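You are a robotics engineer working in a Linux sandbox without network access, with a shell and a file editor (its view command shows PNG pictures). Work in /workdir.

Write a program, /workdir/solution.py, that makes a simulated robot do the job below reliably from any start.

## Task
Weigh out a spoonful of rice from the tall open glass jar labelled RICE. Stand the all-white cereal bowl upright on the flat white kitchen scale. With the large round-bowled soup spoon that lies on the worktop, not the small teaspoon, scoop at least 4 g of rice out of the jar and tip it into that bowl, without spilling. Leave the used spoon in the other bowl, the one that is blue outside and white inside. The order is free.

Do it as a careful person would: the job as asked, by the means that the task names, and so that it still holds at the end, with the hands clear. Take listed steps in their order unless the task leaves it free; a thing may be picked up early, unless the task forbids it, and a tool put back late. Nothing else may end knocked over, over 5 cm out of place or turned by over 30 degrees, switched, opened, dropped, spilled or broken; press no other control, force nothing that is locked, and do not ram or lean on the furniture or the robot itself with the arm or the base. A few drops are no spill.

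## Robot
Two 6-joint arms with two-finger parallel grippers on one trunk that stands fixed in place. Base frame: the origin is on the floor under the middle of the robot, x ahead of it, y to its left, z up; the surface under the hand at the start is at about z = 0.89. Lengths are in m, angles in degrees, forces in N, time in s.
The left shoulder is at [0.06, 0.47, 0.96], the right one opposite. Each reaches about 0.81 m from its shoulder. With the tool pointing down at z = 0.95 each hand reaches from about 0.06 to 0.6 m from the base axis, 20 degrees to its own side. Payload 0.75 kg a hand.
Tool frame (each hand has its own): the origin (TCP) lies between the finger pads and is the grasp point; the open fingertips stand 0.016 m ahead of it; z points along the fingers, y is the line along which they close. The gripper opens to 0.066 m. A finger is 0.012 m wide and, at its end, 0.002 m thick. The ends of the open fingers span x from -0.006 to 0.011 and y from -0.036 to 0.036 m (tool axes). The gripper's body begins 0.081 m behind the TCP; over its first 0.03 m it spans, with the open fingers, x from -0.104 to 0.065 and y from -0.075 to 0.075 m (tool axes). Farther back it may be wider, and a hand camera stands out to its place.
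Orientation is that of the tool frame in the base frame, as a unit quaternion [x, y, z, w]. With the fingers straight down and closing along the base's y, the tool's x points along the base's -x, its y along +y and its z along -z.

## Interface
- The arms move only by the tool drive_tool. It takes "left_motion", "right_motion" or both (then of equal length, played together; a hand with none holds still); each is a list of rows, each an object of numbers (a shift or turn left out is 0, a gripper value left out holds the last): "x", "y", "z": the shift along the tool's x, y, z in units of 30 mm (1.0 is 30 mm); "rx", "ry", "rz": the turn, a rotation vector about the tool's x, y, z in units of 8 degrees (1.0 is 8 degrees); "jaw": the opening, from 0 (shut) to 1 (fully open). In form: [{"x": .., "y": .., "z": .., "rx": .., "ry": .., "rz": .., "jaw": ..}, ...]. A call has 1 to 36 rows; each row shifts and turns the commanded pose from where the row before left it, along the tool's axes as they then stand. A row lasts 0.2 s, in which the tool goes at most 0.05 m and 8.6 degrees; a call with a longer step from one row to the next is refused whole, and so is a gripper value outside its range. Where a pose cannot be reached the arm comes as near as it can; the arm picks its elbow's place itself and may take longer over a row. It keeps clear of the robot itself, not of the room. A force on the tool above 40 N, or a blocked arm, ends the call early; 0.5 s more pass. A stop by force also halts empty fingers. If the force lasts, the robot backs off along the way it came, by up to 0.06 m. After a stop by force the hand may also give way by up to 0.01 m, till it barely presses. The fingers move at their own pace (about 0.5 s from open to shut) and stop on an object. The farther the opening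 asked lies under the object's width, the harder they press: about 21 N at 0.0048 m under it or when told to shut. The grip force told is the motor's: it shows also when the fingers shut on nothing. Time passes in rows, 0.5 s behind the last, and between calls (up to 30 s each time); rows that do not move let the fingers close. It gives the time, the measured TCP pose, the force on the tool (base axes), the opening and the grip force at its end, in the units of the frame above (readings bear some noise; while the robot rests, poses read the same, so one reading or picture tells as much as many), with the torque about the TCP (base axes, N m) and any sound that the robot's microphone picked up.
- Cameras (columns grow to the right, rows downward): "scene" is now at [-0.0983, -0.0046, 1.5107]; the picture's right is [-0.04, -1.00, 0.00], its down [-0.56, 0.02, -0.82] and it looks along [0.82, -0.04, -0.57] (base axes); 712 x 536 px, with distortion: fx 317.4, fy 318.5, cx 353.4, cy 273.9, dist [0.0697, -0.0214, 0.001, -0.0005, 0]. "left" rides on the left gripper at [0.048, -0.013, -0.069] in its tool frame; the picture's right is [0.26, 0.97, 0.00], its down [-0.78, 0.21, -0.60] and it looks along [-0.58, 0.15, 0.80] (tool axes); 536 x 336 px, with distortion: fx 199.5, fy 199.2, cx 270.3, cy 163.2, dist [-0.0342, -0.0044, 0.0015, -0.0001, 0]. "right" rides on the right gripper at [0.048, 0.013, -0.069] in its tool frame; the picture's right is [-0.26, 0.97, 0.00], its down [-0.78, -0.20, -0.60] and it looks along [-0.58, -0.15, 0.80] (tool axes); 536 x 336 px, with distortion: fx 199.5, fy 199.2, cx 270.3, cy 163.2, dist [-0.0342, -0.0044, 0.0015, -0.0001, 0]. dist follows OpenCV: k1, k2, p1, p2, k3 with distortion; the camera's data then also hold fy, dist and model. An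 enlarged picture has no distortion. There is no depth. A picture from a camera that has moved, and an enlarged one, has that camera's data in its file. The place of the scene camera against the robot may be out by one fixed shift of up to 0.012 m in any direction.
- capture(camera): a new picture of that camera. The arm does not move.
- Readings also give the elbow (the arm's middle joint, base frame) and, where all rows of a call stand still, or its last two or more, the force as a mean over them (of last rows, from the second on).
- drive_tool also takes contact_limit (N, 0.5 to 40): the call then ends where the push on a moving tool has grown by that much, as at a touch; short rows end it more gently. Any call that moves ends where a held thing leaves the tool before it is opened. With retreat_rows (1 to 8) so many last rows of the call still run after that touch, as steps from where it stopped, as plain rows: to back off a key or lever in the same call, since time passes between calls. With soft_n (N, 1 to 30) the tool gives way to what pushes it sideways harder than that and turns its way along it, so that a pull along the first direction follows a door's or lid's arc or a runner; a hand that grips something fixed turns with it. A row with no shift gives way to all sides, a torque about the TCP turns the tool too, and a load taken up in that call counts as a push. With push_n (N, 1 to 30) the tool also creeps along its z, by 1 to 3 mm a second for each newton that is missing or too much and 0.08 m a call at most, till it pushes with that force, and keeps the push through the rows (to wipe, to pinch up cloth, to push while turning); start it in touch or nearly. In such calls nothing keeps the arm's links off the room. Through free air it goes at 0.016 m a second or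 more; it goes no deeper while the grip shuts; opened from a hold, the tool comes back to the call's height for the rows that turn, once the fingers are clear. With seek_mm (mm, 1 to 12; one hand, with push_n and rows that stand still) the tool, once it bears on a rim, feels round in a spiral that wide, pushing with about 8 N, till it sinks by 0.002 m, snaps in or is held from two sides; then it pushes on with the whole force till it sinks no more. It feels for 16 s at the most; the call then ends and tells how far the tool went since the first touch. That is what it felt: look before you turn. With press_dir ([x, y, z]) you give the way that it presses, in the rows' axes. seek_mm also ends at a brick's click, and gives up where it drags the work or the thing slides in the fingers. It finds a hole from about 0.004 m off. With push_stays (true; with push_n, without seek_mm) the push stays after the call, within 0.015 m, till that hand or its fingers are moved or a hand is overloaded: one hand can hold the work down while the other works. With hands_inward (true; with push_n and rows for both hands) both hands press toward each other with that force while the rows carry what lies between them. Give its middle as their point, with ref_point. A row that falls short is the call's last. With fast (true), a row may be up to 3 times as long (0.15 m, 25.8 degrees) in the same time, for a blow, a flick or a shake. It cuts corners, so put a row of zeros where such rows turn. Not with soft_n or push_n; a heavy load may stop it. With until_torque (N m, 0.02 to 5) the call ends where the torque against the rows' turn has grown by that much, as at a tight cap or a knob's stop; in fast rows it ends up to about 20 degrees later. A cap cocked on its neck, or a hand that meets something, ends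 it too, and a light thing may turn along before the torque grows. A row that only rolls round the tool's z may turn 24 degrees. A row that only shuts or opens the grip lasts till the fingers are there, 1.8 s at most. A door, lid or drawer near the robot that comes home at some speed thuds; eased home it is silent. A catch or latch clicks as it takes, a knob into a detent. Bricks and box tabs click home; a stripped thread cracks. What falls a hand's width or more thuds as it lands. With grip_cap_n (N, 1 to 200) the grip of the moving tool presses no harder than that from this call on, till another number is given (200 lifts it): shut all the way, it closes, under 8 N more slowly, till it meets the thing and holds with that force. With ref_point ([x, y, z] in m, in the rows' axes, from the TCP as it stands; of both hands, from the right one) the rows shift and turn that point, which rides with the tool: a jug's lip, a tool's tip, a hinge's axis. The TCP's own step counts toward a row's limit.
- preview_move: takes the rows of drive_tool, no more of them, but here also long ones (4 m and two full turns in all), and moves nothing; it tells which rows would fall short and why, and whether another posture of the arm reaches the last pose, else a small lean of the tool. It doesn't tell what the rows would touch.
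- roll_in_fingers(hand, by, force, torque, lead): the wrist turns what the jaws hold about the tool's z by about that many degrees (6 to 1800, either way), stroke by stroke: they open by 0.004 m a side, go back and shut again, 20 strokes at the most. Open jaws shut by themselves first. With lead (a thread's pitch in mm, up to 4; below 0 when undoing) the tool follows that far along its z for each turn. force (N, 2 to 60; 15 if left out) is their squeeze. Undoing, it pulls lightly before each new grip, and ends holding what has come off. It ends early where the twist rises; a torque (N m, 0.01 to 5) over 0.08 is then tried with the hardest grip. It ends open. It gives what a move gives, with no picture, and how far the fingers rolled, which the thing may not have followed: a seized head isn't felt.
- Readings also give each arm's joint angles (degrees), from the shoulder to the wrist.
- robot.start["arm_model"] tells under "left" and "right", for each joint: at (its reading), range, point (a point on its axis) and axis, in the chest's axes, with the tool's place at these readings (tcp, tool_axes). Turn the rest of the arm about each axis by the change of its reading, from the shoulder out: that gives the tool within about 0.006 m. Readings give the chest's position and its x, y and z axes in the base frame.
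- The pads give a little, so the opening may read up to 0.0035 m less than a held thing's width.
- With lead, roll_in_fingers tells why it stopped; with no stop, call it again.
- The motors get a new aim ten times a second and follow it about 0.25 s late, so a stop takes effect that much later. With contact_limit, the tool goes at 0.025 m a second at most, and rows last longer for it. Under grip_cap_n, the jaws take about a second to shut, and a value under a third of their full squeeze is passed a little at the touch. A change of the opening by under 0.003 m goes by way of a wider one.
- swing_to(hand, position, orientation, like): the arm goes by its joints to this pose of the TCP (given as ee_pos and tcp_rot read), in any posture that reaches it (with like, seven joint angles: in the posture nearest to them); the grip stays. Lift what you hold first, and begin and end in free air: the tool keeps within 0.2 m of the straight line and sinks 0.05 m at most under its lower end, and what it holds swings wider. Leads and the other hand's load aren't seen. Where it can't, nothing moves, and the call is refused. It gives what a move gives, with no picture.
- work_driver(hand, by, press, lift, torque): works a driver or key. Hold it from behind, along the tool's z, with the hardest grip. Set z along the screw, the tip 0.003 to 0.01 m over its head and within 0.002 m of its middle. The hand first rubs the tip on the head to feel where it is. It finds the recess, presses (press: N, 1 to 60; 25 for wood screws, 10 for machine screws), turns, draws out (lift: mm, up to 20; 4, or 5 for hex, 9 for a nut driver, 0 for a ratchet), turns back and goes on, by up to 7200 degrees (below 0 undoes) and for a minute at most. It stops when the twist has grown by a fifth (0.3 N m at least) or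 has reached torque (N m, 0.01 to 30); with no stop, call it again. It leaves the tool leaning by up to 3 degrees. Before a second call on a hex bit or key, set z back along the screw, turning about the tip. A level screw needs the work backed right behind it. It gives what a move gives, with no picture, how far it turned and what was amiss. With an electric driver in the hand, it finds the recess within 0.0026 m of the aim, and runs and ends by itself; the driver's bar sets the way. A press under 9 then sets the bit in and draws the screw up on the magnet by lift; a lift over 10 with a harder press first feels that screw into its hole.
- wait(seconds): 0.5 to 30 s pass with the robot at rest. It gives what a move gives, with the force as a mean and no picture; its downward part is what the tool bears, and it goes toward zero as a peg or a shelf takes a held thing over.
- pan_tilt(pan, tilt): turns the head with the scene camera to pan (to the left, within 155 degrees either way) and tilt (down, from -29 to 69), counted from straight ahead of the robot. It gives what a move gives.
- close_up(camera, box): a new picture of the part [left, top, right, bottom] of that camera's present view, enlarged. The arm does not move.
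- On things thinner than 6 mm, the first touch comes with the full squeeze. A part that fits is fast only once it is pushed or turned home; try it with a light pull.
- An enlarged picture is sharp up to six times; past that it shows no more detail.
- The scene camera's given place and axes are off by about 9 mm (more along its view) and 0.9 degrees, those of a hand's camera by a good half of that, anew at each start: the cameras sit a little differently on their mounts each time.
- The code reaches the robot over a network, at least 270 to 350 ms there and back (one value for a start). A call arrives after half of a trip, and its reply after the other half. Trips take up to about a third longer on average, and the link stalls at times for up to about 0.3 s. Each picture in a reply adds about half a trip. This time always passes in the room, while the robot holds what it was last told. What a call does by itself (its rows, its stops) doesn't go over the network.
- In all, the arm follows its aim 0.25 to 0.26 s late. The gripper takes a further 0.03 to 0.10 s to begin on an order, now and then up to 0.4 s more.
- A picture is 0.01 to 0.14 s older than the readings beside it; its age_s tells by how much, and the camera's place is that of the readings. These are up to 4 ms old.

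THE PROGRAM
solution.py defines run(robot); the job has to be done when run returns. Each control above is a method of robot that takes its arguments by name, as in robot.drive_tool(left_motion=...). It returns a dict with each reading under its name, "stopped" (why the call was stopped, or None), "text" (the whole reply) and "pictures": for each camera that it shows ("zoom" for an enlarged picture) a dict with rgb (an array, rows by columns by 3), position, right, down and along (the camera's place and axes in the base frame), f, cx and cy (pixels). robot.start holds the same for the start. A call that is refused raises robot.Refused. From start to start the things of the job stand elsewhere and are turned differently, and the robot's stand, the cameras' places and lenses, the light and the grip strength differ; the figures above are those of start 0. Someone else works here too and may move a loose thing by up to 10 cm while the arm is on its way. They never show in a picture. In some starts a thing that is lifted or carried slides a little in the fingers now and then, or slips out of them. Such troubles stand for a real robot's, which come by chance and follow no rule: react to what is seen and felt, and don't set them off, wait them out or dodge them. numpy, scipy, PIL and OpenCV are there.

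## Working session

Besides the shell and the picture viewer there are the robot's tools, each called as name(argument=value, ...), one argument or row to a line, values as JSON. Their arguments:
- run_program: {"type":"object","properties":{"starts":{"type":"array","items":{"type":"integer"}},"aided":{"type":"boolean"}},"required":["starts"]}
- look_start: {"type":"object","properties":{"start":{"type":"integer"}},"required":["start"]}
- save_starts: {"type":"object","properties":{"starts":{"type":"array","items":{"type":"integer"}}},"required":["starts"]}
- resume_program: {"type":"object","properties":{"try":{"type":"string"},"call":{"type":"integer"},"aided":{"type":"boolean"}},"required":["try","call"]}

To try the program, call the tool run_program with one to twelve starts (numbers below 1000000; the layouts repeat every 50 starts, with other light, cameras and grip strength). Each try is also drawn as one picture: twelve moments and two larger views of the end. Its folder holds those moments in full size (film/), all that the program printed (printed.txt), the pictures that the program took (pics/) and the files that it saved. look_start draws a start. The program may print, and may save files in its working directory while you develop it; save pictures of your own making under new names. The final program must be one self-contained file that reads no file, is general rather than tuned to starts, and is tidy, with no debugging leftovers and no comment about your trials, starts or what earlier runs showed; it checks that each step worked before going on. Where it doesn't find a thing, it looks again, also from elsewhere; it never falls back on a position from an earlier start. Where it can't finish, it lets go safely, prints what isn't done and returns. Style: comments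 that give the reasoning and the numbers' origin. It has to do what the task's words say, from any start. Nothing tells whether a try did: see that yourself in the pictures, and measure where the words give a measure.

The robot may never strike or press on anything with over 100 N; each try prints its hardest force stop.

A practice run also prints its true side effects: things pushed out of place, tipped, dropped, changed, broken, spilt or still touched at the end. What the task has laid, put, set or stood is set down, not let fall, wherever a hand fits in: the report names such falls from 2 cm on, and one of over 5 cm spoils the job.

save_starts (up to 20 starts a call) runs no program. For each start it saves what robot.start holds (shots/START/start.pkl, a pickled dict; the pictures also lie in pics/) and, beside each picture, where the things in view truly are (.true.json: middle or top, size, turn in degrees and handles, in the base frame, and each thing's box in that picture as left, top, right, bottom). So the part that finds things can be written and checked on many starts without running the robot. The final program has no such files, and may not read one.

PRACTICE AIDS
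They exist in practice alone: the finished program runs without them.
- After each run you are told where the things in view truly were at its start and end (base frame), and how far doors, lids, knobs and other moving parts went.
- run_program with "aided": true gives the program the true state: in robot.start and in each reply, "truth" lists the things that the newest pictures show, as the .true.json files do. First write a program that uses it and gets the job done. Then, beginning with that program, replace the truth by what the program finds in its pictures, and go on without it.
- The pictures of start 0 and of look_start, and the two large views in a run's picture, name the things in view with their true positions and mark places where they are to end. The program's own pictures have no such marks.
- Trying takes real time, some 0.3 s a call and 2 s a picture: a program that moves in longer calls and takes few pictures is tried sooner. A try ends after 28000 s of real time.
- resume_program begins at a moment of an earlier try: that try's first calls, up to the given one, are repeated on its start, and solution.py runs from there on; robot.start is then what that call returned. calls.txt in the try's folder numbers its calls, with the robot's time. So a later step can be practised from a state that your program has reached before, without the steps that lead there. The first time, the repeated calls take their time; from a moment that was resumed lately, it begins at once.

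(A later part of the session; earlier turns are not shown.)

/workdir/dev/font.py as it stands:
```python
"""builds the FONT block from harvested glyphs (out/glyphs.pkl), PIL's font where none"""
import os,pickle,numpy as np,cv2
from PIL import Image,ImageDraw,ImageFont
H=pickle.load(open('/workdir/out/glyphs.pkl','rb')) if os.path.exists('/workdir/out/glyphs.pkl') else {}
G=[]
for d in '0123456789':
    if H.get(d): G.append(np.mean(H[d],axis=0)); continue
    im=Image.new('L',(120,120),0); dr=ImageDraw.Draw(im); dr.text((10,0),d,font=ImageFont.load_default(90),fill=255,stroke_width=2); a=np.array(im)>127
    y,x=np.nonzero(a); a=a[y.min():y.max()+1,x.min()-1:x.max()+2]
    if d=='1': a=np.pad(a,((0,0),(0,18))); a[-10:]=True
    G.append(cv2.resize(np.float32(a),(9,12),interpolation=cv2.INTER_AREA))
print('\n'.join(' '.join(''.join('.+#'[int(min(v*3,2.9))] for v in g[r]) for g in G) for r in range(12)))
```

```bash
cd /workdir/dev; cat src/c_vision.py
```

```text
# ------------------------------------------------------------------ seeing

class View:
    """One picture, free of distortion, with the camera's pose."""

    def __init__(self, picture, fix):
        self.picture = picture
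        self.pose = shift(picture["position"])
        axes = np.c_[picture["right"], picture["down"], picture["along"]]
        self.pose[:3, :3] = Rotation.from_matrix(axes).as_matrix()
        self.pose = fix @ self.pose
        self.eye = place(self.pose)
        self.rgb = np.ascontiguousarray(picture["rgb"], np.uint8)
        self.f, self.centre = picture["f"], np.array([picture["cx"], picture["cy"]])
        self.lens = np.array([[self.f, 0, self.centre[0]], [0, picture.get("fy", self.f), self.centre[1]], [0, 0, 1]])
        self.dist = np.array(picture.get("dist", np.zeros(5)), float)
        if self.dist.any():
            # Doubled in size too, so that both edges of a thin handle show.
            self.f, self.centre = 2 * self.f, 2 * self.centre
            plain = np.array([[self.f, 0, self.centre[0]], [0, self.f, self.centre[1]], [0, 0, 1]])
            size = (2 * self.rgb.shape[1], 2 * self.rgb.shape[0])
            maps = cv2.initUndistortRectifyMap(self.lens, self.dist, None, plain, size, cv2.CV_32FC1)
            self.rgb = cv2.remap(self.rgb, *maps, cv2.INTER_CUBIC, borderMode=cv2.BORDER_REPLICATE)
        self.edges, self.fields = self.find_edges(), {}

    def find_edges(self):
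        """Thin edges, each as the cosine and sine of twice its direction.

        Faint and strong edges count alike once they stand out of the grain, so
        the light doesn't matter. When they are blurred, edges that run all ways,
        as in the rice, cancel out.
        """
        image = cv2.GaussianBlur(np.float32(self.rgb), (0, 0), 1.2)
        gx, gy = (cv2.Sobel(image, -1, *order, scale=1 / 8) for order in ((1, 0), (0, 1)))
        cos, sin = (gx * gx - gy * gy).mean(2), (2 * gx * gy).mean(2)
        power, angle = np.hypot(cos, sin), np.arctan2(sin, cos) / 2
        v, u = np.indices(power.shape, np.float32)
        crest = np.ones(power.shape, bool)
        for side in (1, -1):
            crest &= power >= cv2.remap(power, u + side * np.cos(angle), v + side * np.sin(angle), cv2.INTER_LINEAR)
        grain = 4 * np.sqrt(np.percentile(power, 30)) + 0.004 * image.mean(2) + 0.01
        return np.float32(np.dstack([-cos, -sin]) * (crest / (power + grain ** 2))[..., None])

    def field(self, blur):
        """The edges blurred by about so many pixels; a clean edge keeps the height 1."""
        sigma = 1.2 * 2 ** (max(0, round(2 * np.log2(blur / 1.2))) / 2)
        if sigma not in self.fields:
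            self.fields[sigma] = cv2.GaussianBlur(self.edges, (0, 0), sigma) * np.float32(np.sqrt(2 * np.pi) * sigma)
        return self.fields[sigma]

    def pixels(self, points):
        p = apply(inv(self.pose), points)
        return self.centre + self.f * p[..., :2] / np.maximum(p[..., 2:], 1e-3)

    def sample(self, image, points):
        return cv2.remap(image, np.float32(self.pixels(points)[None]), None, cv2.INTER_LINEAR)[0].astype(float)

    def box_round(self, points):
        """The part of the camera's own picture that holds these points."""
        uv = cv2.projectPoints(apply(inv(self.pose), points), np.zeros(3), np.zeros(3), self.lens, self.dist)[0][:, 0]
        size = np.array(np.shape(self.picture["rgb"])[1::-1])
        half = size / 2 * np.clip((np.ptp(uv, axis=0) / size).max(), 1 / 6, 1)  # sharp up to six times
        middle = np.clip((uv.min(0) + uv.max(0)) / 2, half, size - half)
        return [int(v) for v in np.r_[middle - half, middle + half]]

    def trace(self, poses, edges):
        """Where a shape's edges lie at each pose, which way they run, and how far off they are."""
        local, edges = np.float32(inv(self.pose) @ poses), np.float32(edges)
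        p = local[:, :3, :3] @ edges[:, :3].T + local[:, :3, 3:]
        d = local[:, :3, :3] @ edges[:, 3:].T
        depth = np.maximum(p[:, 2], 1e-3)
        x, y = p[:, 0] / depth, p[:, 1] / depth
        dx, dy = d[:, 0] - x * d[:, 2], d[:, 1] - y * d[:, 2]
        length = np.sqrt(dx * dx + dy * dy + 1e-12)
        return x, y, dx / length, dy / length, depth

    def support(self, poses, edges, blur):
        """For each pose, the share of the shape's edges that the picture shows within blur (m)."""
        x, y, dx, dy, depth = self.trace(poses, edges)
        field = self.field(blur * self.f / max(np.median(depth[:, 0]), 0.1))
        e = cv2.remap(field, np.float32(self.f * x + self.centre[0]), np.float32(self.f * y + self.centre[1]),
                      cv2.INTER_LINEAR)
        return np.minimum((dx * dx - dy * dy) * e[..., 0] + 2 * dx * dy * e[..., 1], 1).mean(1)


def fit(views, shape, guess, spread, coarse=0.004, fine=0.001, tries=15000):
    """The poses at which a shape fits the views, as (support, pose), the best first.

    spread bounds the search round the guess: three shifts and three turns in the
    guess's axes. Random poses are tried on blurred edges; the best of them then
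    climb, each by itself, while the blur shrinks from coarse to fine.
    """
    spread = np.array(spread, float)

    def poses_of(steps):
        poses = np.tile(guess, (len(steps), 1, 1))
        poses[:, :3, 3] += steps[:, :3] @ guess[:3, :3].T
        poses[:, :3, :3] = guess[:3, :3] @ Rotation.from_rotvec(steps[:, 3:], degrees=True).as_matrix()
        return poses

    def edges_at(step):
        return [shape(apply(inv(poses_of(step[None])[0]), view.eye)) for view in views]

    def rate(steps, edges, blur):
        parts = map(poses_of, np.array_split(steps, 1 + len(steps) // 4000))
        support = np.hstack([np.mean([v.support(p, e, blur) for v, e in zip(views, edges)], axis=0) for p in parts])
        return support - (np.abs(steps) > spread).any(1)

    def climb(steps, edges, blurs, brood):
        # Moves are drawn so that each of them shifts the outline by about the blur.
        tiny = np.repeat([1e-4, 0.05], 3)
        nudged, slopes = poses_of(steps[0] + np.r_[np.zeros((1, 6)), np.diag(tiny)]), []
        for view, e in zip(views, edges):
            x, y, dx, dy, depth = view.trace(nudged, e)
            slopes.append(((x[1:] - x[0]) * dy[0] - (y[1:] - y[0]) * dx[0]) * depth[0] * (spread / tiny)[:, None])
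        slopes = np.hstack(slopes)
        for blur in blurs:
            root = np.linalg.cholesky(inv(slopes @ slopes.T / slopes.shape[1] / blur ** 2 + 9 * np.eye(6)))
            size = RNG.choice([0.15, 0.3, 0.6], (len(steps), brood, 1))
            size[:, 0] = 0
            tried = steps[:, None] + size * (RNG.standard_normal((len(steps), brood, 6)) @ root.T) * spread
            support = rate(tried.reshape(-1, 6), edges, blur).reshape(len(steps), brood)
            steps = tried[np.arange(len(steps)), support.argmax(1)]
        return steps, support.max(1)

    def best_distinct(steps, support, count):
        steps = steps[np.argsort(-support)[:40 * count]]
        marks = np.c_[steps[:, :3], 0.05 * np.radians(steps[:, 3:])]
        chosen, left = [], np.arange(len(steps))
        while len(left) and len(chosen) < count:
            chosen.append(left[0])
            left = left[norm(marks[left] - marks[left[0]], axis=1) > 2 * coarse]
        return steps[chosen]

    edges = edges_at(np.zeros(6))
    steps = RNG.uniform(-1, 1, (tries, 6)) * spread
    steps = best_distinct(steps, rate(steps, edges, coarse), 80)
    middle = max(fine, coarse / 2.5)
    found = []
    for step in best_distinct(*climb(steps, edges, np.geomspace(coarse, middle, 10), 24), 8):
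        for blurs in (np.geomspace(middle, fine, 6), [fine] * 4):
            (step,), (support,) = climb(step[None], edges_at(step), blurs, 100)
        found.append((float(support), poses_of(step[None])[0]))
    return sorted(found, key=lambda f: -f[0])


def blueness(view, bowl):
    """How much bluer a bowl's near outer wall is than its far inner wall (log of a ratio)."""
    facing = bowl @ rot("z", bearing(apply(inv(bowl), view.eye)))
    near = np.roll(ring(0.062, -0.014), 5, axis=0)[:11]
    outside, inside = (np.median(view.sample(view.rgb, apply(facing, near * side)), axis=0) + 3
                       for side in ((1, 1, 1), (-0.95, 0.95, 1)))
    return np.log(outside[2] / outside[0] * inside[0] / inside[2])


def graininess(view, jar):
    """The share of edge pixels in the jar's lower half: rice is full of them, bare glass isn't."""
    across = np.linspace(-0.02, 0.02, 9)
    inside = apply(jar, lattice(across, across, np.linspace(-0.11, -0.06, 9)))
    return view.sample(norm(view.edges, axis=2), inside).mean()


def darkness(view, spoon):
    """How much light a spoon gives back against what lies round it; steel on the white worktop gives half."""
    along = np.linspace(-0.06, -0.14, 9)
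    on = np.r_[ring(0.016, -0.003)[::3], lattice(along, (0,), (-0.005,))]
    off = np.r_[ring(0.034, -0.01)[::3], lattice(along, (-0.018, 0.018), (-0.01,))]
    on, off = (np.median(view.sample(view.rgb, apply(spoon, points))) for points in (on, off))
    return (on + 1) / (off + 1)


# The display's digits from 0 to 9, each stretched to 9 by 12 cells.
FONT = """
@@FONT@@
"""
GLYPHS = [cv2.resize(np.float32([[".+#".find(c) for c in row] for row in FONT.split()[digit::10]]), (27, 36))
          for digit in range(10)]


def grams_on(view, scale):
    """The number on the display, or None."""
    cells = lattice(DISPLAY_X + np.linspace(0.011, -0.011, 88), np.linspace(0.028, -0.028, 224), (0,))
    grey = view.sample(view.rgb, apply(scale, cells)).mean(1).reshape(88, 224)
    ink = grey < 0.62 * cv2.blur(cv2.dilate(grey, np.ones((21, 21))), (21, 21))
    columns = np.flatnonzero(ink.sum(0) > 2)
    if len(columns) < 30:
        return None
    number = ink[:, columns[0]:columns[np.diff(columns).argmax()] + 1]  # the widest gap is that before the unit
    number = number[number.sum(1) > 2]
    count = round(number.shape[1] / (0.78 * len(number) + 1))  # digits nearly touch, but all are equally wide
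    if not 0 < count < 5:
        return None
    number = np.pad(cv2.resize(np.float32(number), (27 * count, 36), interpolation=cv2.INTER_AREA), ((2, 2), (5, 5)))
    likeness = np.array([[cv2.matchTemplate(number[:, 27 * k:27 * k + 37], glyph, cv2.TM_CCOEFF_NORMED).max()
                          for glyph in GLYPHS] for k in range(count)])
    return int("".join(map(str, likeness.argmax(1)))) if likeness.max(1).min() > 0.75 else None
```

```bash
cd /workdir/dev; cat src/d_arm.py src/e_eyes.py
```

```text
# -------------------------------------------------------------------- arms
# Link lengths and joint ranges are those of the robot's arm model. The joints
# are, from the shoulder out: yaw, lift, elbow, wrist roll, wrist pitch, twist.

UPPER_ARM, FOREARM, WRIST_TO_TCP, ELBOW_OFFSET = 0.3059, 0.300, 0.200, 11.31
LOWEST = np.array([-175, -104, 2, -175, -105, -175])
HIGHEST = np.array([175, 70, 178, 175, 126, 175])
# By friction each joint trails its aim by so much, whichever way it last moved (from moves to and fro).
FRICTION = np.array([0.25, 0.65, 0.43, 0.42, 0.28, 0.15])
DOWN = np.diag([-1.0, 1, -1, 1])
# Points on the hand in the tool's axes: fingertips, fingers, rail, camera and bracket, wrist.
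HAND_POINTS = np.r_[lattice((0,), (-0.025, 0.025), (0.016,)), lattice((-0.015, 0.015), (-0.04, 0.04), (-0.04,)),
                    lattice((-0.035, 0.035), np.linspace(-0.075, 0.075, 5), (-0.081, -0.12)),
                    lattice((-0.11, -0.07, 0.06), (-0.025, 0.025), (-0.078, -0.12)),
                    lattice((-0.035, 0.035), (-0.035, 0.035), (-0.16, -0.22))]


class Arm:
    """One arm. pose is the tool as it is read, aim the tool as it is commanded."""

    def __init__(self, robot, side):
        self.robot, self.side = robot, side
        self.outward = 1 if side == "left" else -1
        self.shoulder = np.array([0.06, 0.47 * self.outward, 0.96])
        self.signs = np.array([-self.outward, 1, 1, -self.outward, 1, -self.outward])
        self.load = None  # points of what the fingers hold, in the tool's axes
        self.held_gap = 0.0
        self.heading = np.zeros(6)  # which way each joint last moved
        self.note(robot.start)
        self.aim = self.pose

    def note(self, reply):
        self.pose = shift(reply[self.side + "_ee_pos"])
        self.pose[:3, :3] = Rotation.from_quat(reply[self.side + "_tcp_rot"]).as_matrix()
        self.gap, self.squeeze = reply[self.side + "_finger_gap"], reply[self.side + "_finger_force"]
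        self.joints = np.delete(reply[self.side + "_joint angles"], 2) * self.signs

    def facing(self, T):
        """T turned about its own z so that its x points away from the shoulder."""
        return T @ rot("z", bearing(T[:3, :3].T @ ((place(T) - self.shoulder) * (1, 1, 0))))

    def tool_at(self, joints):
        yaw, lift, elbow, roll, pitch, twist = joints
        return (shift(self.shoulder) @ rot("z", yaw) @ rot("y", lift + ELBOW_OFFSET) @ shift(0, 0, UPPER_ARM)
                @ rot("y", elbow - ELBOW_OFFSET) @ shift(0, 0, FOREARM)
                @ rot("z", roll) @ rot("y", pitch) @ rot("z", twist) @ shift(0, 0, WRIST_TO_TCP))

    def solve(self, T, roll=None, spare=1.0):
        """The joints for a tool pose, or None.

        Of the wrist's two postures, that nearer to a given roll is taken, else the
        one pitched forward unless it needs a large roll. With spare 1, room is left
        at all limits for the sag and for corrections.
        """
        wrist = apply(T, (0, 0, -WRIST_TO_TCP)) - self.shoulder
        span = norm(wrist)
        if not 0.13 + 0.03 * spare < span < UPPER_ARM + FOREARM - 0.001 - 0.011 * spare:
            return None
        a, b = UPPER_ARM, FOREARM
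        lift = np.degrees(np.arccos(wrist[2] / span) - np.arccos((a * a + span * span - b * b) / (2 * a * span)))
        bend = np.degrees(np.arccos((span * span - a * a - b * b) / (2 * a * b)))
        M = rot("y", -lift - bend) @ rot("z", -bearing(wrist)) @ T
        joints = np.array([bearing(wrist), lift - ELBOW_OFFSET, bend + ELBOW_OFFSET, bearing(M[:2, 2]),
                           np.degrees(np.arccos(np.clip(M[2, 2], -1, 1))), bearing((-M[2, 0], M[2, 1]))])
        if abs(joints[3]) > 125 if roll is None else abs(wrap(joints[3] - roll)) > 90:
            joints[3:] = wrap(joints[3] + 180), -joints[4], wrap(joints[5] + 180)
        margin = 1 + 7 * spare
        return joints if ((LOWEST + margin < joints) & (joints < HIGHEST - margin)).all() else None

    def follows(self, poses, roll=None, spare=1.0):
        """Whether the arm can go through these close-set poses with no joint winding past its end."""
        last = None
        for T in poses:
            joints = self.solve(T, roll, spare)
            if joints is None or last is not None and np.abs(joints - last).max() > 200:
                return False
            last, roll = joints, joints[3]
        return True

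    def clearance(self, poses, posts, load=None):
        points = HAND_POINTS if load is None else np.r_[HAND_POINTS, load]
        return distance_to(np.vstack([apply(T, points) for T in poses]), posts).min()

    def holds(self):
        return self.squeeze > 5 and self.gap > 0.001 and abs(self.gap - self.held_gap) < 0.004

    def check(self, reply):
        self.note(reply)
        if reply["stopped"]:
            self.aim = self.pose
        if self.load is not None and not self.holds():
            self.note(self.robot.wait(seconds=1.0))  # fingers that gave way for a moment shut again
            if not self.holds():
                raise Setback(f"the {self.side} hand lost its hold")
        if reply["stopped"]:
            raise Setback(f"the {self.side} arm was stopped: {reply['stopped']}")

    def swing(self, joints):
        T = self.tool_at(joints)
        try:
            reply = self.robot.swing_to(hand=self.side, position=place(T).tolist(),
                                        orientation=Rotation.from_matrix(T[:3, :3]).as_quat().tolist(),
                                        like=np.insert(joints * self.signs, 2, 0).tolist())
        except self.robot.Refused as refusal:
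            if np.abs(joints - self.joints).max() < 30:
                raise Setback(f"the {self.side} arm can't get there: {refusal}")
            self.swing((self.joints + joints) / 2)  # shorter arcs keep nearer to the straight line
            return self.swing(joints)
        self.aim, self.heading = T, np.clip((joints - self.joints) / 3, -1, 1)
        self.check(reply)

    def travel(self, goal, posts):
        """Swing to a pose, leaning back at the shoulder as far as it takes to clear everything."""
        start, end = self.joints, self.solve(goal, spare=0)
        if end is None:
            raise Setback(f"a pose is out of the {self.side} arm's reach")
        posts = np.r_[posts, [(0, 0, 9, TABLE)]]
        routes = []
        for leans in sorted(product((0, 10, 20, 32), repeat=2), key=sum):
            stops = [start] + [q - (0, lean, 0, 0, 0, 0) for q, lean in zip((start, end), leans) if lean] + [end]
            if min(q[1] for q in stops) < LOWEST[1] + 5:
                continue
            way = [self.tool_at(q) for a, b in zip(stops, stops[1:]) for q in np.linspace(a, b, 12)]
            # Near its ends a route can't have more room than the ends have.
            slack = np.min([self.clearance([T], posts, self.load) - min(0.05, *(
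                self.clearance([E], posts, self.load) + 0.2 * norm(place(T) - place(E)) for E in (way[0], way[-1])))
                for T in way])
            routes.append((slack, stops))
            if slack > -0.003:
                break
        slack, stops = max(routes, key=lambda route: route[0])
        if slack < -0.025:
            raise Setback(f"the {self.side} arm has no free way")
        for joints in stops[1:]:
            self.swing(joints)

    def drive(self, aims, jaw=None, **options):
        """One row for each aim."""
        for first in range(0, len(aims), 36):
            rows = []
            for aim in aims[first:first + 36]:
                step, self.aim = inv(self.aim) @ aim, aim
                values = np.r_[place(step) / 0.03, turn_of(step) / 8].tolist()
                rows.append(dict(zip(("x", "y", "z", "rx", "ry", "rz"), values), **({} if jaw is None else {"jaw": jaw})))
            self.check(self.robot.drive_tool(**{self.side + "_motion": rows}, **options))

    def glide(self, goals, hold=np.eye(4), speed=0.06, turn=20, jaw=None):
        """Take the frame that rides at hold on the tool through the goals, on straight lines.

        The aim leads each joint by its friction. What else it now lies off the
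        reading is the sag of the soft joints, and that is kept up too.
        """
        path = [T @ inv(hold) for T in between([self.pose @ hold] + goals, 0.2 * speed, 0.2 * turn)]
        aims, heading, last = [], self.heading, None
        for T in path:
            roll = (self.joints if last is None else last)[3]
            joints = next((q for q in (self.solve(T, r, spare=0) for r in (roll, roll + 180)) if q is not None), None)
            if joints is None:
                raise Setback(f"a move is out of the {self.side} arm's reach")
            if last is not None:
                heading = np.clip(heading + (joints - last) / 0.1, -1, 1)
            aims.append(self.tool_at(joints + FRICTION * heading))
            last = joints
        sag, lean = place(self.aim) - place(aims[0]), rot(turn_of(self.aim @ inv(aims[0])))
        if norm(sag) > 0.045:
            raise Setback(f"the {self.side} arm doesn't follow its aim")
        self.heading = heading
        self.drive([shift(place(T) + sag) @ lean @ shift(-place(T)) @ T for T in aims[1:]], jaw)

    def reach(self, goal, hold=np.eye(4), within=0.003, **pace):
        """Glide to a goal, and make up twice at most for what friction leaves over."""
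        self.glide([goal], hold, **pace)
        for _ in range(2):
            if norm(place(self.pose @ hold) - place(goal)) > within:
                self.glide([goal], hold, speed=0.04)

    def set_jaw(self, opening):
        self.drive([self.aim] * 4, jaw=opening)

    def press_down(self, force, most):
        """Creep down till something bears the hand with that force."""
        top = self.pose[2, 3]
        while top - self.pose[2, 3] < most:
            before = place(self.pose)
            self.drive([self.aim] * 10, push_n=force, press_dir=(-self.aim[2, :3]).tolist())
            self.aim = shift(place(self.pose) - before) @ self.aim
            if before[2] - self.pose[2, 3] < 0.002:
                return
        raise Setback(f"the {self.side} hand met nothing on its way down")

    def grip(self, load):
        self.set_jaw(0.0)
        if not 0.001 < self.gap < 0.016:
            raise Setback(f"the {self.side} hand missed its grip")
        self.load, self.held_gap = load, self.gap

    def release(self, opening):
        self.load = None
        self.set_jaw(opening)

    def camera_pose(self, eye, target):
        """The tool pose that holds the hand's camera upright at eye, looking at target."""
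        s = self.outward
        mount = shift(0.048, -0.013 * s, -0.069)
        mount[:3, :3] = Rotation.from_matrix(np.c_[(0.26 * s, 0.97, 0), (-0.78, 0.21 * s, -0.6),
                                                   (-0.58, 0.15 * s, 0.8)]).as_matrix()
        ahead = unit(np.subtract(target, eye))
        right = unit(np.cross(ahead, (0, 0, 1)))
        camera = shift(eye)
        camera[:3, :3] = np.c_[right, np.cross(ahead, right), ahead]
        return camera @ inv(mount)


# ------------------------------------------------------------ finding things

# turn: how far it may be turned, either way; least: the support that a true find
# has; test: what tells it from other things of its shape.
Kind = namedtuple("Kind", "shape height turn least test")
KINDS = {
    "white bowl": Kind(bowl_shape, BOWL_HEIGHT, 0, 0.40, lambda view, T: blueness(view, T) < 0.2),
    "blue bowl": Kind(bowl_shape, BOWL_HEIGHT, 0, 0.40, lambda view, T: blueness(view, T) > 0.2),
    "jar": Kind(jar_shape, RING_HEIGHT, 0, 0.40, lambda view, T: graininess(view, T) > 0.1),
    "scale": Kind(scale_shape, SCALE_HEIGHT, 45, 0.40, lambda view, T: True),
    "spoon": Kind(spoon_shape, DISH[2], 180, 0.45, lambda view, T: darkness(view, T) < 0.72),
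}
RIMS = {"jar": ring_shape, "white bowl": bowl_shape, "blue bowl": bowl_shape}
# Where things are looked for, as middle and half size: as far as both hands reach, or the left one.
WORKTOP, LEFT_WORKTOP = ((0.48, 0.0), (0.30, 0.62)), ((0.47, 0.3), (0.25, 0.33))


def around(shape, T, margin):
    """Points that enclose a thing's outline with a margin."""
    outline = apply(T, shape(apply(inv(T), (0, 0, 1.5)))[:, :3])
    return np.vstack([outline + margin * side for side in np.r_[np.eye(3), -np.eye(3)]])


class Eyes:
    """The cameras, and where the things were last seen."""

    def __init__(self, robot):
        self.robot = robot
        self.fix = {camera: np.eye(4) for camera in ("scene", "left", "right")}
        self.wide, self.seen = {}, {}
        self.calibrated = False

    def forget_calibration(self):
        self.fix = dict.fromkeys(self.fix, np.eye(4))
        self.calibrated = False

    def turn_head(self, pan, tilt):
        self.robot.pan_tilt(pan=pan, tilt=tilt)
        self.forget_calibration()

    def look(self, camera):
        self.wide[camera] = View(self.robot.capture(camera=camera)["pictures"][camera], self.fix[camera])
        return self.wide[camera]

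    def close_up(self, camera, points):
        """An enlarged picture of the points, from a camera that hasn't moved since its last look."""
        reply = self.robot.close_up(camera=camera, box=self.wide[camera].box_round(points))
        return View(reply["pictures"]["zoom"], self.fix[camera])

    def search(self, name, camera):
        """Look for a thing all over the worktop; tell whether it was found."""
        kind, wide = KINDS[name], self.wide[camera]
        z = TABLE + kind.height
        lean = 2 if camera == "scene" else 6  # how far that camera's axes may be off
        middle, half = LEFT_WORKTOP if name == "spoon" else WORKTOP
        if name == "spoon" and camera == "scene":  # its handle is thinner than a pixel of the whole picture
            wide = self.close_up(camera, lattice(*np.c_[np.subtract(middle, half), np.add(middle, half)], (z,)))
        likely = fit([wide], kind.shape, shift(middle, z), (*half, 0, 0, 0, kind.turn),
                     coarse=0.007, fine=0.002, tries=30000 + 600 * kind.turn)
        for _, rough in [f for f in likely if kind.test(wide, f[1])][:4]:
            view = self.close_up(camera, around(kind.shape, rough, 0.025))
            support, T = fit([view], kind.shape, rough, (0.03, 0.03, 0.03, lean, lean, min(kind.turn, 8)))[0]
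            if support > kind.least and kind.test(view, T):
                # Its height is known better than its distance.
                ray = place(T) - view.eye
                self.seen[name] = shift(view.eye + ray * (z - view.eye[2]) / ray[2]) @ rot("z", bearing(T[:2, 0]))
                return True
        return False

    def posts(self, but=()):
        """The things as upright cylinders to keep clear of."""
        posts = []
        for name, T in self.seen.items():
            if name in but or name == "spoon":
                continue
            if name == "scale":
                posts += [(*apply(T, (x, 0, 0))[:2], 0.1, T[2, 3]) for x in (-0.06, 0.025)]
            else:
                posts.append((*T[:2, 3], JAR_RADIUS, JAR_TOP) if name == "jar" else (*T[:2, 3], BOWL_RADIUS, T[2, 3]))
        return np.reshape(posts, (-1, 4))

    def clutter(self):
        """Posts for whatever else darkens the worktop near the spoon, taken to be as tall as a mug."""
        view, spoon = self.wide["scene"], self.seen["spoon"]
        steps = np.arange(-0.4, 0.4, 0.015)
        cells = lattice(steps, steps, (TABLE,)) + place(spoon) * (1, 1, 0)
        cells = cells[cells[:, 0] > self.front_edge() + 0.01]
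        grey = view.sample(cv2.blur(view.rgb, (5, 5)), cells).mean(1)
        cells = cells[(0 < grey) & (grey < 0.5 * np.median(grey[norm(cells - place(spoon), axis=1) < 0.2]))]
        known = np.r_[self.posts(), [(*apply(spoon, (x, 0, 0))[:2], 0.02, TABLE) for x in np.linspace(0, -0.15, 6)]]
        for share in np.linspace(0, 0.3, 12):  # leave out what the known things hide
            cells = cells[distance_to(cells + share * (view.eye - cells), known) > 0.02]
        return np.c_[cells[:, :2], np.tile((0.01, TABLE + 0.1), (len(cells), 1))]

    def front_edge(self):
        """The worktop reaches at least as far forward as the scale that stands on it."""
        return apply(self.seen["scale"], (SCALE_FRONT, 0, 0))[0]

    def calibrate(self):
        """Make the scene camera and the right hand's camera agree, by the three rims that both see.

        The rims are level and of known size and height, which leaves only a common
        shift and turn along the worktop open; the cameras' given poses settle that.
        """
        self.forget_calibration()
        cameras, names, sightings = ("scene", "right"), list(RIMS), []
        for c, camera in enumerate(cameras):
            eye, lean = self.look(camera).eye, (2, 7)[c]
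            for n, name in enumerate(names):
                doubt = 0.025 + np.radians(lean) * norm(place(self.seen[name]) - eye) * c
                view = self.close_up(camera, around(RIMS[name], self.seen[name], doubt))
                support, T = fit([view], RIMS[name], self.seen[name], (doubt, doubt, doubt, lean, lean, 0), tries=60000)[0]
                if support > 0.35:
                    sightings.append((c, n, T))
        if len(sightings) < 2 * len(names):
            raise Setback("the two cameras don't both see the jar and the bowls")
        eyes = [self.wide[camera].eye for camera in cameras]

        def unpack(x):
            fixes = [shift(eye + p[:3]) @ rot(p[3:]) @ shift(-eye) for eye, p in zip(eyes, x[:12].reshape(2, 6))]
            return fixes, [shift(d, 0) @ self.seen[name] for name, d in zip(names, x[12:].reshape(-1, 2))]

        def misfits(x):
            fixes, rims = unpack(x)
            out = [x[:12] / np.repeat([0.009, 0.9, 0.012, 4], 3)]  # how far each camera's pose tends to be off
            for c, n, T in sightings:
                miss, ray = apply(fixes[c], place(T)) - place(rims[n]), unit(place(T) - eyes[c])
                # A rim's direction is seen to 0.5 mm, its distance to 10 mm, its tilt to 1 degree.
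                out += [(miss - 0.95 * ray * (miss @ ray)) / 0.0005, (fixes[c] @ T)[:2, 2] / np.radians(1)]
            return np.hstack(out)

        result = least_squares(misfits, np.zeros(12 + 2 * len(names)))
        if np.abs(result.fun).max() > 5:
            raise Setback("the two cameras disagree")
        fixes, rims = unpack(result.x)
        self.seen.update(zip(names, rims))
        for camera, fix in zip(cameras, fixes):
            self.fix[camera] = fix
            self.wide[camera] = View(self.wide[camera].picture, fix)
        self.calibrated = True

    def spoon_at(self, name, guess, spread):
        """The held spoon's pose from both cameras, or None; the rim under it must still be in place."""
        rim = self.seen[name]
        points = np.r_[around(RIMS[name], rim, 0.015), around(held_spoon_shape, guess, spread[0])]
        views = [self.close_up(camera, points) for camera in ("scene", "right")]
        support, T = fit(views, RIMS[name], rim, (0.015, 0.015, 0, 0, 0, 0), tries=1000)[0]
        if support < 0.3:
            raise Setback(f"the {name} is no longer where it was")
        self.seen[name] = T
        support, T = fit(views, held_spoon_shape, guess, spread, tries=40000)[0]
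        return T if support > 0.4 else None

    def read_scale(self):
        """The grams on the display, or None."""
        self.look("scene")
        view = self.close_up("scene", around(display_shape, self.seen["scale"], 0.02))
        support, T = fit([view], display_shape, self.seen["scale"], (0.03, 0.03, 0.02, 0, 0, 4))[0]
        return grams_on(view, T) if support > 0.6 else None
```

```bash
cd /workdir/dev; cat src/f_job.py; cat build.sh; cat ed.py
```

```text
# ------------------------------------------------------------------ the job

LEAST_GRAMS = 5  # two readings rounded to the gram that lie 5 apart are at least 4 g apart
MOST_SPOONFULS = 5
CARRY_Z = JAR_TOP + 0.055  # the spoon may truly be 0.02 m lower than it is read
CARRY_PITCH = 8  # rice stays on the spoon far beyond this, and the wrist keeps off its straight posture

# The pinch on the white bowl's rim, leaning with its wall, in the frame of the rim facing away from the arm.
RIM_GRIP = shift(-0.061, 0, -0.008) @ rot("y", -18) @ rot("z", 90) @ DOWN
BOWL_POINTS = np.r_[ring(BOWL_RADIUS)[::6], ring(0.03, -BOWL_HEIGHT)[::12]]


def spoon_grip(lean, x=-0.099, turned=0):
    """The tool in the spoon's frame: fingertips on the worktop, leaning toward the dish."""
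    return shift(x, 0, -DISH[2]) @ rot("y", -lean) @ rot("z", turned) @ DOWN @ shift(-0.008, 0, -0.016)


def scoop_path(steepest):
    """The dish's way down into the rice and out again, as (forward, down from the mouth, pitch).

    The handle's underside runs 10 degrees flatter than the dish and 0.0105 m over
    its middle. That sets how deep the dish can be at each pitch with the handle
    still 4 mm off the near side of the mouth. The forward shifts keep the tip as
    far off the wall, which widens under the neck.
    """
    def deepest(forward, pitch):
        slope = np.radians(pitch - 10)
        return ((MOUTH_RADIUS + forward) * np.sin(slope) + 0.0105 - 0.004) / np.cos(slope)

    push = 0.017 + (57 - steepest) * 0.0002
    down = [(0, 0.003, steepest - 10), (0.004, 0.022, steepest - 4)]
    rest = [(s, deepest(s, p), p) for s, p in ((0.008, steepest - 3), (push, steepest), (0.019, (steepest + 38) / 2),
                                               (0.018, 38), (0.012, 33))]
    return down, rest + [(0.005, 0.014, 27), (0, -0.003, 20), (0, -0.03, CARRY_PITCH + 4)]


class Job:
    def __init__(self, robot):
        self.left, self.right, self.eyes = Arm(robot, "left"), Arm(robot, "right"), Eyes(robot)
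        self.seen = self.eyes.seen
        self.hold = None  # the spoon in the left tool's frame, as last seen
        self.empty = None  # the scale's reading with the empty bowl
        self.grams, self.spoonfuls, self.laden, self.spoon_laid = 0, 0, False, False

    # Looking round

    def park(self, arm):
        """Beside the worktop's middle and high up, out of the scene camera's view."""
        if arm.load is None:
            arm.travel(shift(0.27, 0.6 * arm.outward, 1.2) @ rot("y", -20) @ DOWN, self.eyes.posts())
        else:
            self.carry(arm.facing(shift(0.42, 0.55, 1.15)) @ rot("y", CARRY_PITCH))

    def carry(self, goal):
        """Take the spoon somewhere; with rice on it, it goes straight and keeps level."""
        if self.laden:
            self.left.glide([goal], self.hold)
        else:
            self.left.travel(goal @ inv(self.hold), self.eyes.posts())

    def find(self, name):
        """Find a thing with the scene camera, else with the head turned, else with a free hand's camera."""
        for head in (None, (20, 38), (-20, 38), (0, 42)):
            if head:
                self.eyes.turn_head(*head)
            self.eyes.look("scene")
            if self.eyes.search(name, "scene"):
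                return
            if name == "spoon":  # it can lie behind the jar, and turning the head doesn't change that
                break
        for arm in (self.left, self.right):
            if arm.load is not None:
                continue
            self.eyes.forget_calibration()
            for x, y in ((0.36, 0.48), (0.30, 0.30)):
                arm.travel(arm.camera_pose((x, y * arm.outward, 1.2), (0.46, 0.28 * arm.outward, TABLE)), self.eyes.posts())
                self.eyes.look(arm.side)
                found = self.eyes.search(name, arm.side)
                if found:
                    break
            self.park(arm)
            if found:
                return
        raise Setback(f"the {name} isn't to be seen")

    def survey(self):
        self.park(self.right)
        self.park(self.left)
        self.eyes.turn_head(0, 42)
        for name in ("scale", "jar", "blue bowl"):
            self.find(name)
        self.find_white_bowl()

    def find_white_bowl(self):
        """Tell whether it stands on the middle of the scale."""
        self.find("white bowl")
        bowl, eye = self.seen["white bowl"], self.eyes.wide["scene"].eye
        raised = shift((eye - place(bowl)) * SCALE_HEIGHT / (eye[2] - bowl[2, 3])) @ bowl
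        if (np.abs(apply(inv(self.seen["scale"]), place(raised))[:2]) < 0.085).all():
            self.seen["white bowl"] = raised

    def bowl_is_on_scale(self):
        return apart(self.seen["white bowl"], self.seen["scale"]) < 0.03

    def steer(self, arm, shape, thing, least, spread):
        """A thing as the hand's own camera sees it; that is true to the fingers whatever the arm's error."""
        support, T = fit([self.eyes.look(arm.side)], shape, thing, spread, tries=40000)[0]
        if support < least:
            raise Setback(f"the {arm.side} hand doesn't see the thing where it was")
        return T

    # The white bowl

    def stand_bowl_on_scale(self):
        arm, eyes = self.right, self.eyes
        eyes.forget_calibration()
        bowl = arm.facing(self.seen["white bowl"])
        arm.set_jaw(1.0)
        arm.travel(bowl @ RIM_GRIP @ shift(0, 0, -0.09), eyes.posts())
        bowl = self.steer(arm, bowl_shape, bowl, 0.35, (0.04, 0.04, 0.03, 7, 7, 0))
        arm.reach(bowl @ RIM_GRIP @ shift(0, 0, -0.04), jaw=0.7)
        bowl = self.steer(arm, bowl_shape, bowl, 0.35, (0.015, 0.015, 0.015, 4, 4, 0))
        arm.reach(bowl @ RIM_GRIP)
        arm.grip(apply(inv(RIM_GRIP), BOWL_POINTS))
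        # What the hand found out about its own error holds roughly at the scale too.
        error = place(bowl) - place(self.seen["white bowl"])
        hold = inv(arm.pose) @ bowl
        del self.seen["white bowl"]
        arm.reach(shift(0, 0, 0.05) @ bowl, hold, within=0.01, speed=0.04)

        def over_pan(height):
            return arm.facing(shift(place(self.seen["scale"]) + error + (0, 0, BOWL_HEIGHT + height)))

        arm.reach(over_pan(0.035), hold, within=0.01, speed=0.1)
        eyes.look("scene")
        eyes.search("scale", "scene")
        hold = inv(arm.pose) @ self.steer(arm, bowl_shape, arm.pose @ hold, 0.3, (0.02, 0.02, 0.03, 15, 25, 0))
        arm.reach(over_pan(0.035), hold, within=0.01)
        arm.reach(over_pan(0.012), hold, speed=0.04)
        arm.press_down(2, 0.05)
        arm.release(0.5)
        arm.glide([arm.pose @ shift(0, 0, -0.07)])
        self.seen["white bowl"] = shift(0, 0, BOWL_HEIGHT) @ self.seen["scale"]
        self.park(arm)
        self.find_white_bowl()
        if not self.bowl_is_on_scale():
            raise Setback("the white bowl doesn't stand on the middle of the scale")

    def post_second_eye(self):
        """Hold the right hand's camera to the right of the scale, looking across the scene camera's view."""
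        pan = place(self.seen["scale"])
        self.right.set_jaw(1.0)
        self.right.travel(self.right.camera_pose(pan + (0.01, -0.3, 0.36), pan + (0.01, 0, 0.03)), self.eyes.posts())
        self.eyes.calibrate()

    # Taking the spoon

    def steepest_scoop(self, hold):
        """The steepest dive into the jar that the left arm reaches, with the spoon held so."""
        for steepest in range(57, 38, -2):
            if self.left.follows([self.in_jar(*p) @ inv(hold) for p in sum(scoop_path(steepest), [])]):
                return steepest
        return 0

    def can_grip(self, spoon, grip, posts):
        poses = between([shift(0, 0, 0.06) @ spoon @ grip, spoon @ grip], 0.02, 10)
        return self.left.follows(poses) and self.left.clearance(poses, posts) > 0.015

    def take_spoon(self):
        # The hand leans toward the dish so that it stands upright at the dive. Past
        # 52 degrees its camera would meet the worktop; a far jar needs all of that.
        grip = spoon_grip(46)
        if self.steepest_scoop(inv(grip)) < 50:
            grip = spoon_grip(52)
        self.find("spoon")
        posts = np.r_[self.eyes.posts(), self.eyes.clutter()]
        if not self.can_grip(self.seen["spoon"], grip, posts):
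            self.turn_spoon(grip, posts)
            self.park(self.left)
            self.find("spoon")
        self.pinch_spoon(grip, posts)
        self.laden = False
        self.left.glide([shift(0, 0, 0.06) @ self.left.pose], speed=0.04)
        self.park(self.left)

    def pinch_spoon(self, grip, posts):
        arm, spoon = self.left, self.seen["spoon"]
        arm.set_jaw(1.0)
        arm.travel(shift(0, 0, 0.06) @ spoon @ grip, posts)
        spoon = self.steer(arm, spoon_shape, spoon, 0.35, (0.035, 0.035, 0.025, 7, 7, 10))
        arm.reach(shift(0, 0, 0.025) @ spoon @ grip)
        spoon = self.steer(arm, spoon_shape, spoon, 0.35, (0.015, 0.015, 0.012, 4, 4, 5))
        arm.reach(shift(0, 0, 0.008) @ spoon @ grip, speed=0.03, jaw=0.55)
        arm.press_down(4, 0.04)
        arm.grip(apply(inv(grip), SPOON_POINTS))
        self.hold = inv(grip)

    def turn_spoon(self, final_grip, posts):
        """Lay the spoon, held from above, where the leaning hand can take it."""
        arm, spoon = self.left, self.seen["spoon"]
        grips = [spoon_grip(lean, -0.075, turned) for lean in (0, 20, -20) for turned in (0, 180)]
        grips = [grip for grip in grips if self.can_grip(spoon, grip, posts)]
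        pivot = shift(-0.075, 0, 0)
        start, ways = spoon @ pivot, []
        for move, askew in product(lattice(*[np.linspace(-0.12, 0.12, 9)] * 2, (0,)), (-60, -40, -25, 25)):
            end = arm.facing(shift(place(start) + move)) @ rot("z", askew)
            turn = wrap(bearing(end[:2, 0]) - bearing(start[:2, 0]))
            ways += [(norm(move) + 0.0004 * abs(t), move, t) for t in (turn, turn - 360 * np.sign(turn))]
        for _, move, turn in sorted(ways, key=lambda way: way[0]):
            way = [shift(k * move) @ start @ rot("z", k * turn) @ inv(pivot) for k in np.linspace(0, 1, 13)]
            swept, laid = np.vstack([apply(T, SPOON_POINTS) for T in way]), apply(way[-1], SPOON_POINTS)
            room = min(0.025, distance_to(apply(spoon, SPOON_POINTS), posts).min() - 0.002)
            if (laid[:, 0].min() < self.eyes.front_edge() + 0.03 or distance_to(swept, posts).min() < room
                    or distance_to(laid, posts).min() < 0.04
                    or not all(self.can_grip(shift(d) @ way[-1], final_grip, posts)
                               for d in lattice((-0.015, 0.015), (-0.015, 0.015), (0,)))):
                continue
            for grip in grips:
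                tools = [shift(0, 0, 0.025) @ T @ grip for T in way]
                if arm.follows(tools) and arm.clearance(tools, posts) > 0.015:
                    self.pinch_spoon(grip, posts)
                    error = shift(place(arm.pose) - place(spoon @ grip))
                    arm.glide([error @ T for T in tools], turn=35)
                    arm.press_down(4, 0.06)
                    arm.release(0.6)
                    arm.glide([shift(0, 0, 0.05) @ arm.pose])
                    return
        raise Setback("there is no room to take the spoon")

    # Using the spoon

    def in_jar(self, forward, down, pitch):
        return self.left.facing(self.seen["jar"]) @ shift(forward, 0, MOUTH_OVER_RING - down) @ rot("y", pitch)

    def over_jar(self):
        return self.in_jar(0, JAR_TOP - CARRY_Z, CARRY_PITCH)

    def see_hold(self, name, doubt):
        """Look where the spoon truly is, within doubt (m) of where it should be; tell whether it was seen."""
        tool = self.left.pose
        T = self.eyes.spoon_at(name, tool @ self.hold, (doubt, doubt, doubt, 900 * doubt, 400 * doubt, 400 * doubt))
        if T is not None:
            self.hold = inv(tool) @ T
        return T is not None

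    def must_see_hold(self, name):
        for nudge in (0, 0.02):
            if nudge:
                self.left.glide([shift(0, 0, nudge) @ self.left.pose])
            if self.see_hold(name, 0.035):
                return
        raise Setback("the spoon in the hand isn't to be seen")

    def scoop(self):
        arm = self.left
        self.carry(self.over_jar())
        self.must_see_hold("jar")
        level_hold, level_pitch = self.hold, CARRY_PITCH
        arm.reach(self.in_jar(-0.003, -0.032, 35), self.hold)
        if not self.see_hold("jar", 0.02):
            self.must_see_hold("jar")
        steepest = self.steepest_scoop(self.hold)
        if not steepest:
            raise Setback("the jar is too far off to scoop")
        down, rest = scoop_path(steepest)
        arm.reach(self.in_jar(-0.003, -0.028, 35), self.hold, speed=0.03)
        arm.glide([self.in_jar(*p) for p in down], self.hold, speed=0.03, turn=15)
        self.see_hold("jar", 0.01)
        # The arm's error changes with its posture: go from that of the steep spoon back to that of the level one.
        steep_pitch, tools = down[-1][2], []
        for p in rest:
            share = np.clip((steep_pitch - p[2]) / (steep_pitch - level_pitch), 0, 1)
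            tools.append(self.in_jar(*p) @ inv(blend(self.hold, level_hold, share)))
        arm.glide(tools, speed=0.025, turn=12)
        self.hold, self.laden = level_hold, True
        arm.glide([self.over_jar()], self.hold, speed=0.04)

    def best_path(self, path_of, options, posts, load=None):
        """Of the spoon's paths that the arm can follow, the first with ample room, else the roomiest."""
        best = (0.005, None)
        for option in options:
            tools = [T @ inv(self.hold) for T in between(path_of(*option), 0.03, 15)]
            if self.left.follows(tools):
                best = max(best, (self.left.clearance(tools, posts), option), key=lambda b: b[0])
                if best[0] > 0.035:
                    break
        if best[1] is None:
            raise Setback("the left hand has no room at the bowl")
        return best[1]

    def pour(self):
        arm = self.left

        def path(askew, side):
            # The rice leaves between 50 and 75 degrees of roll, by the lower edge and a
            # little forward. The rising pitch keeps the handle off the rim.
            bowl = arm.facing(self.seen["white bowl"]) @ rot("z", askew)
            return [bowl @ shift(-0.006, 0.008 * side, z) @ rot("y", pitch) @ rot("x", side * roll)
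                    for z, pitch, roll in ((CARRY_Z - bowl[2, 3], CARRY_PITCH, 0), (0.045, CARRY_PITCH, 0), (0.032, 10, 25),
                                           (0.025, 16, 50), (0.022, 21, 75), (0.022, 23, 100))]

        option = self.best_path(path, [(a, side) for side in (1, -1) for a in (10, 0, 20, 30, -10, 40, -20, 50, -30)],
                                self.eyes.posts())
        self.carry(path(*option)[0])
        self.must_see_hold("white bowl")
        poses = path(*option)
        arm.glide(poses, self.hold, speed=0.04, turn=18)
        self.spoonfuls, self.laden = self.spoonfuls + 1, False
        arm.glide([poses[-1]] * 4 + poses[::-1], self.hold, turn=35)
        self.park(arm)

    def weigh(self):
        for _ in range(3):
            grams = self.eyes.read_scale()
            if grams is not None:
                return grams
        return None

    def lay_spoon_in_blue_bowl(self):
        arm = self.left

        def path(askew, pitch):
            # The spoon comes to rest at a pitch of 29 degrees, its dish 0.016 m past the middle
            # and 0.034 m under the rim; a flatter one must be let go from higher up.
            bowl = arm.facing(self.seen["blue bowl"]) @ rot("z", askew)
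            return [bowl @ shift(0.016, 0, z) @ rot("y", pitch) for z in (0.05, -0.028 + 0.0015 * (29 - pitch))]

        option = self.best_path(path, [(a, p) for p in (29, 25, 21) for a in (0, 10, -10, 20, -20, 30, 40, 50)],
                                self.eyes.posts(but=["blue bowl"]))
        self.carry(path(*option)[0])
        self.must_see_hold("blue bowl")
        above, inside = path(*option)
        arm.glide([above, inside], self.hold, speed=0.04)
        arm.reach(inside, self.hold)
        arm.release(0.4)
        arm.glide([shift(0, 0, 0.02) @ arm.pose @ shift(0, 0, -0.05)])
        self.park(arm)
        self.spoon_laid = True

    # The whole

    def carry_on(self):
        """Look round, then do whatever is still to be done."""
        self.survey()
        if not self.bowl_is_on_scale():
            self.stand_bowl_on_scale()
        if not self.spoonfuls:
            self.empty = self.weigh()
        if self.left.load is None:
            self.take_spoon()
        self.post_second_eye()
        while self.grams < LEAST_GRAMS and self.spoonfuls < MOST_SPOONFULS:
            if not self.laden:
                self.scoop()
            self.pour()
            now = self.weigh()
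            self.grams = now - self.empty if None not in (now, self.empty) else 5 * self.spoonfuls
        self.lay_spoon_in_blue_bowl()
        self.park(self.right)

    def back_off(self, arm):
        """After a setback: set down what is badly held, and rise clear of everything."""
        if arm.load is not None and (arm is self.right or not arm.holds()):
            arm.load = None
            if arm.gap > 0.001 and arm.squeeze > 5:
                arm.press_down(2, 0.25)
        if arm.pose[2, 3] < CARRY_Z:
            if arm.load is None:
                arm.set_jaw(0.6)
            arm.glide([shift(0, 0, 0.06) @ arm.pose])


def run(robot):
    job = Job(robot)
    for _ in range(3):
        try:
            job.carry_on()
            return
        except Setback as setback:
            print("Setback:", setback)
            for arm in (job.left, job.right):
                job.back_off(arm)
cd /workdir/dev; python3 font.py > font.txt; cat src/*.py | sed -e '/@@FONT@@/{r font.txt' -e 'd}' > core.py
A,B,C,D,E,J=('/workdir/dev/src/'+n for n in('a_geom.py','b_things.py','c_vision.py','d_arm.py','e_eyes.py','f_job.py'))
def sub(fn,a,b):
    s=open(fn).read(); assert s.count(a)==1,(fn,s.count(a),a); open(fn,'w').write(s.replace(a,b))
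def part(fn,a,z,b):
    """replace from a up to (not including) z"""
    s=open(fn).read(); assert s.count(a)==1,(fn,s.count(a),a); i=s.index(a); j=len(s) if z is None else s.index(z,i+1); open(fn,'w').write(s[:i]+b+s[j:])
```

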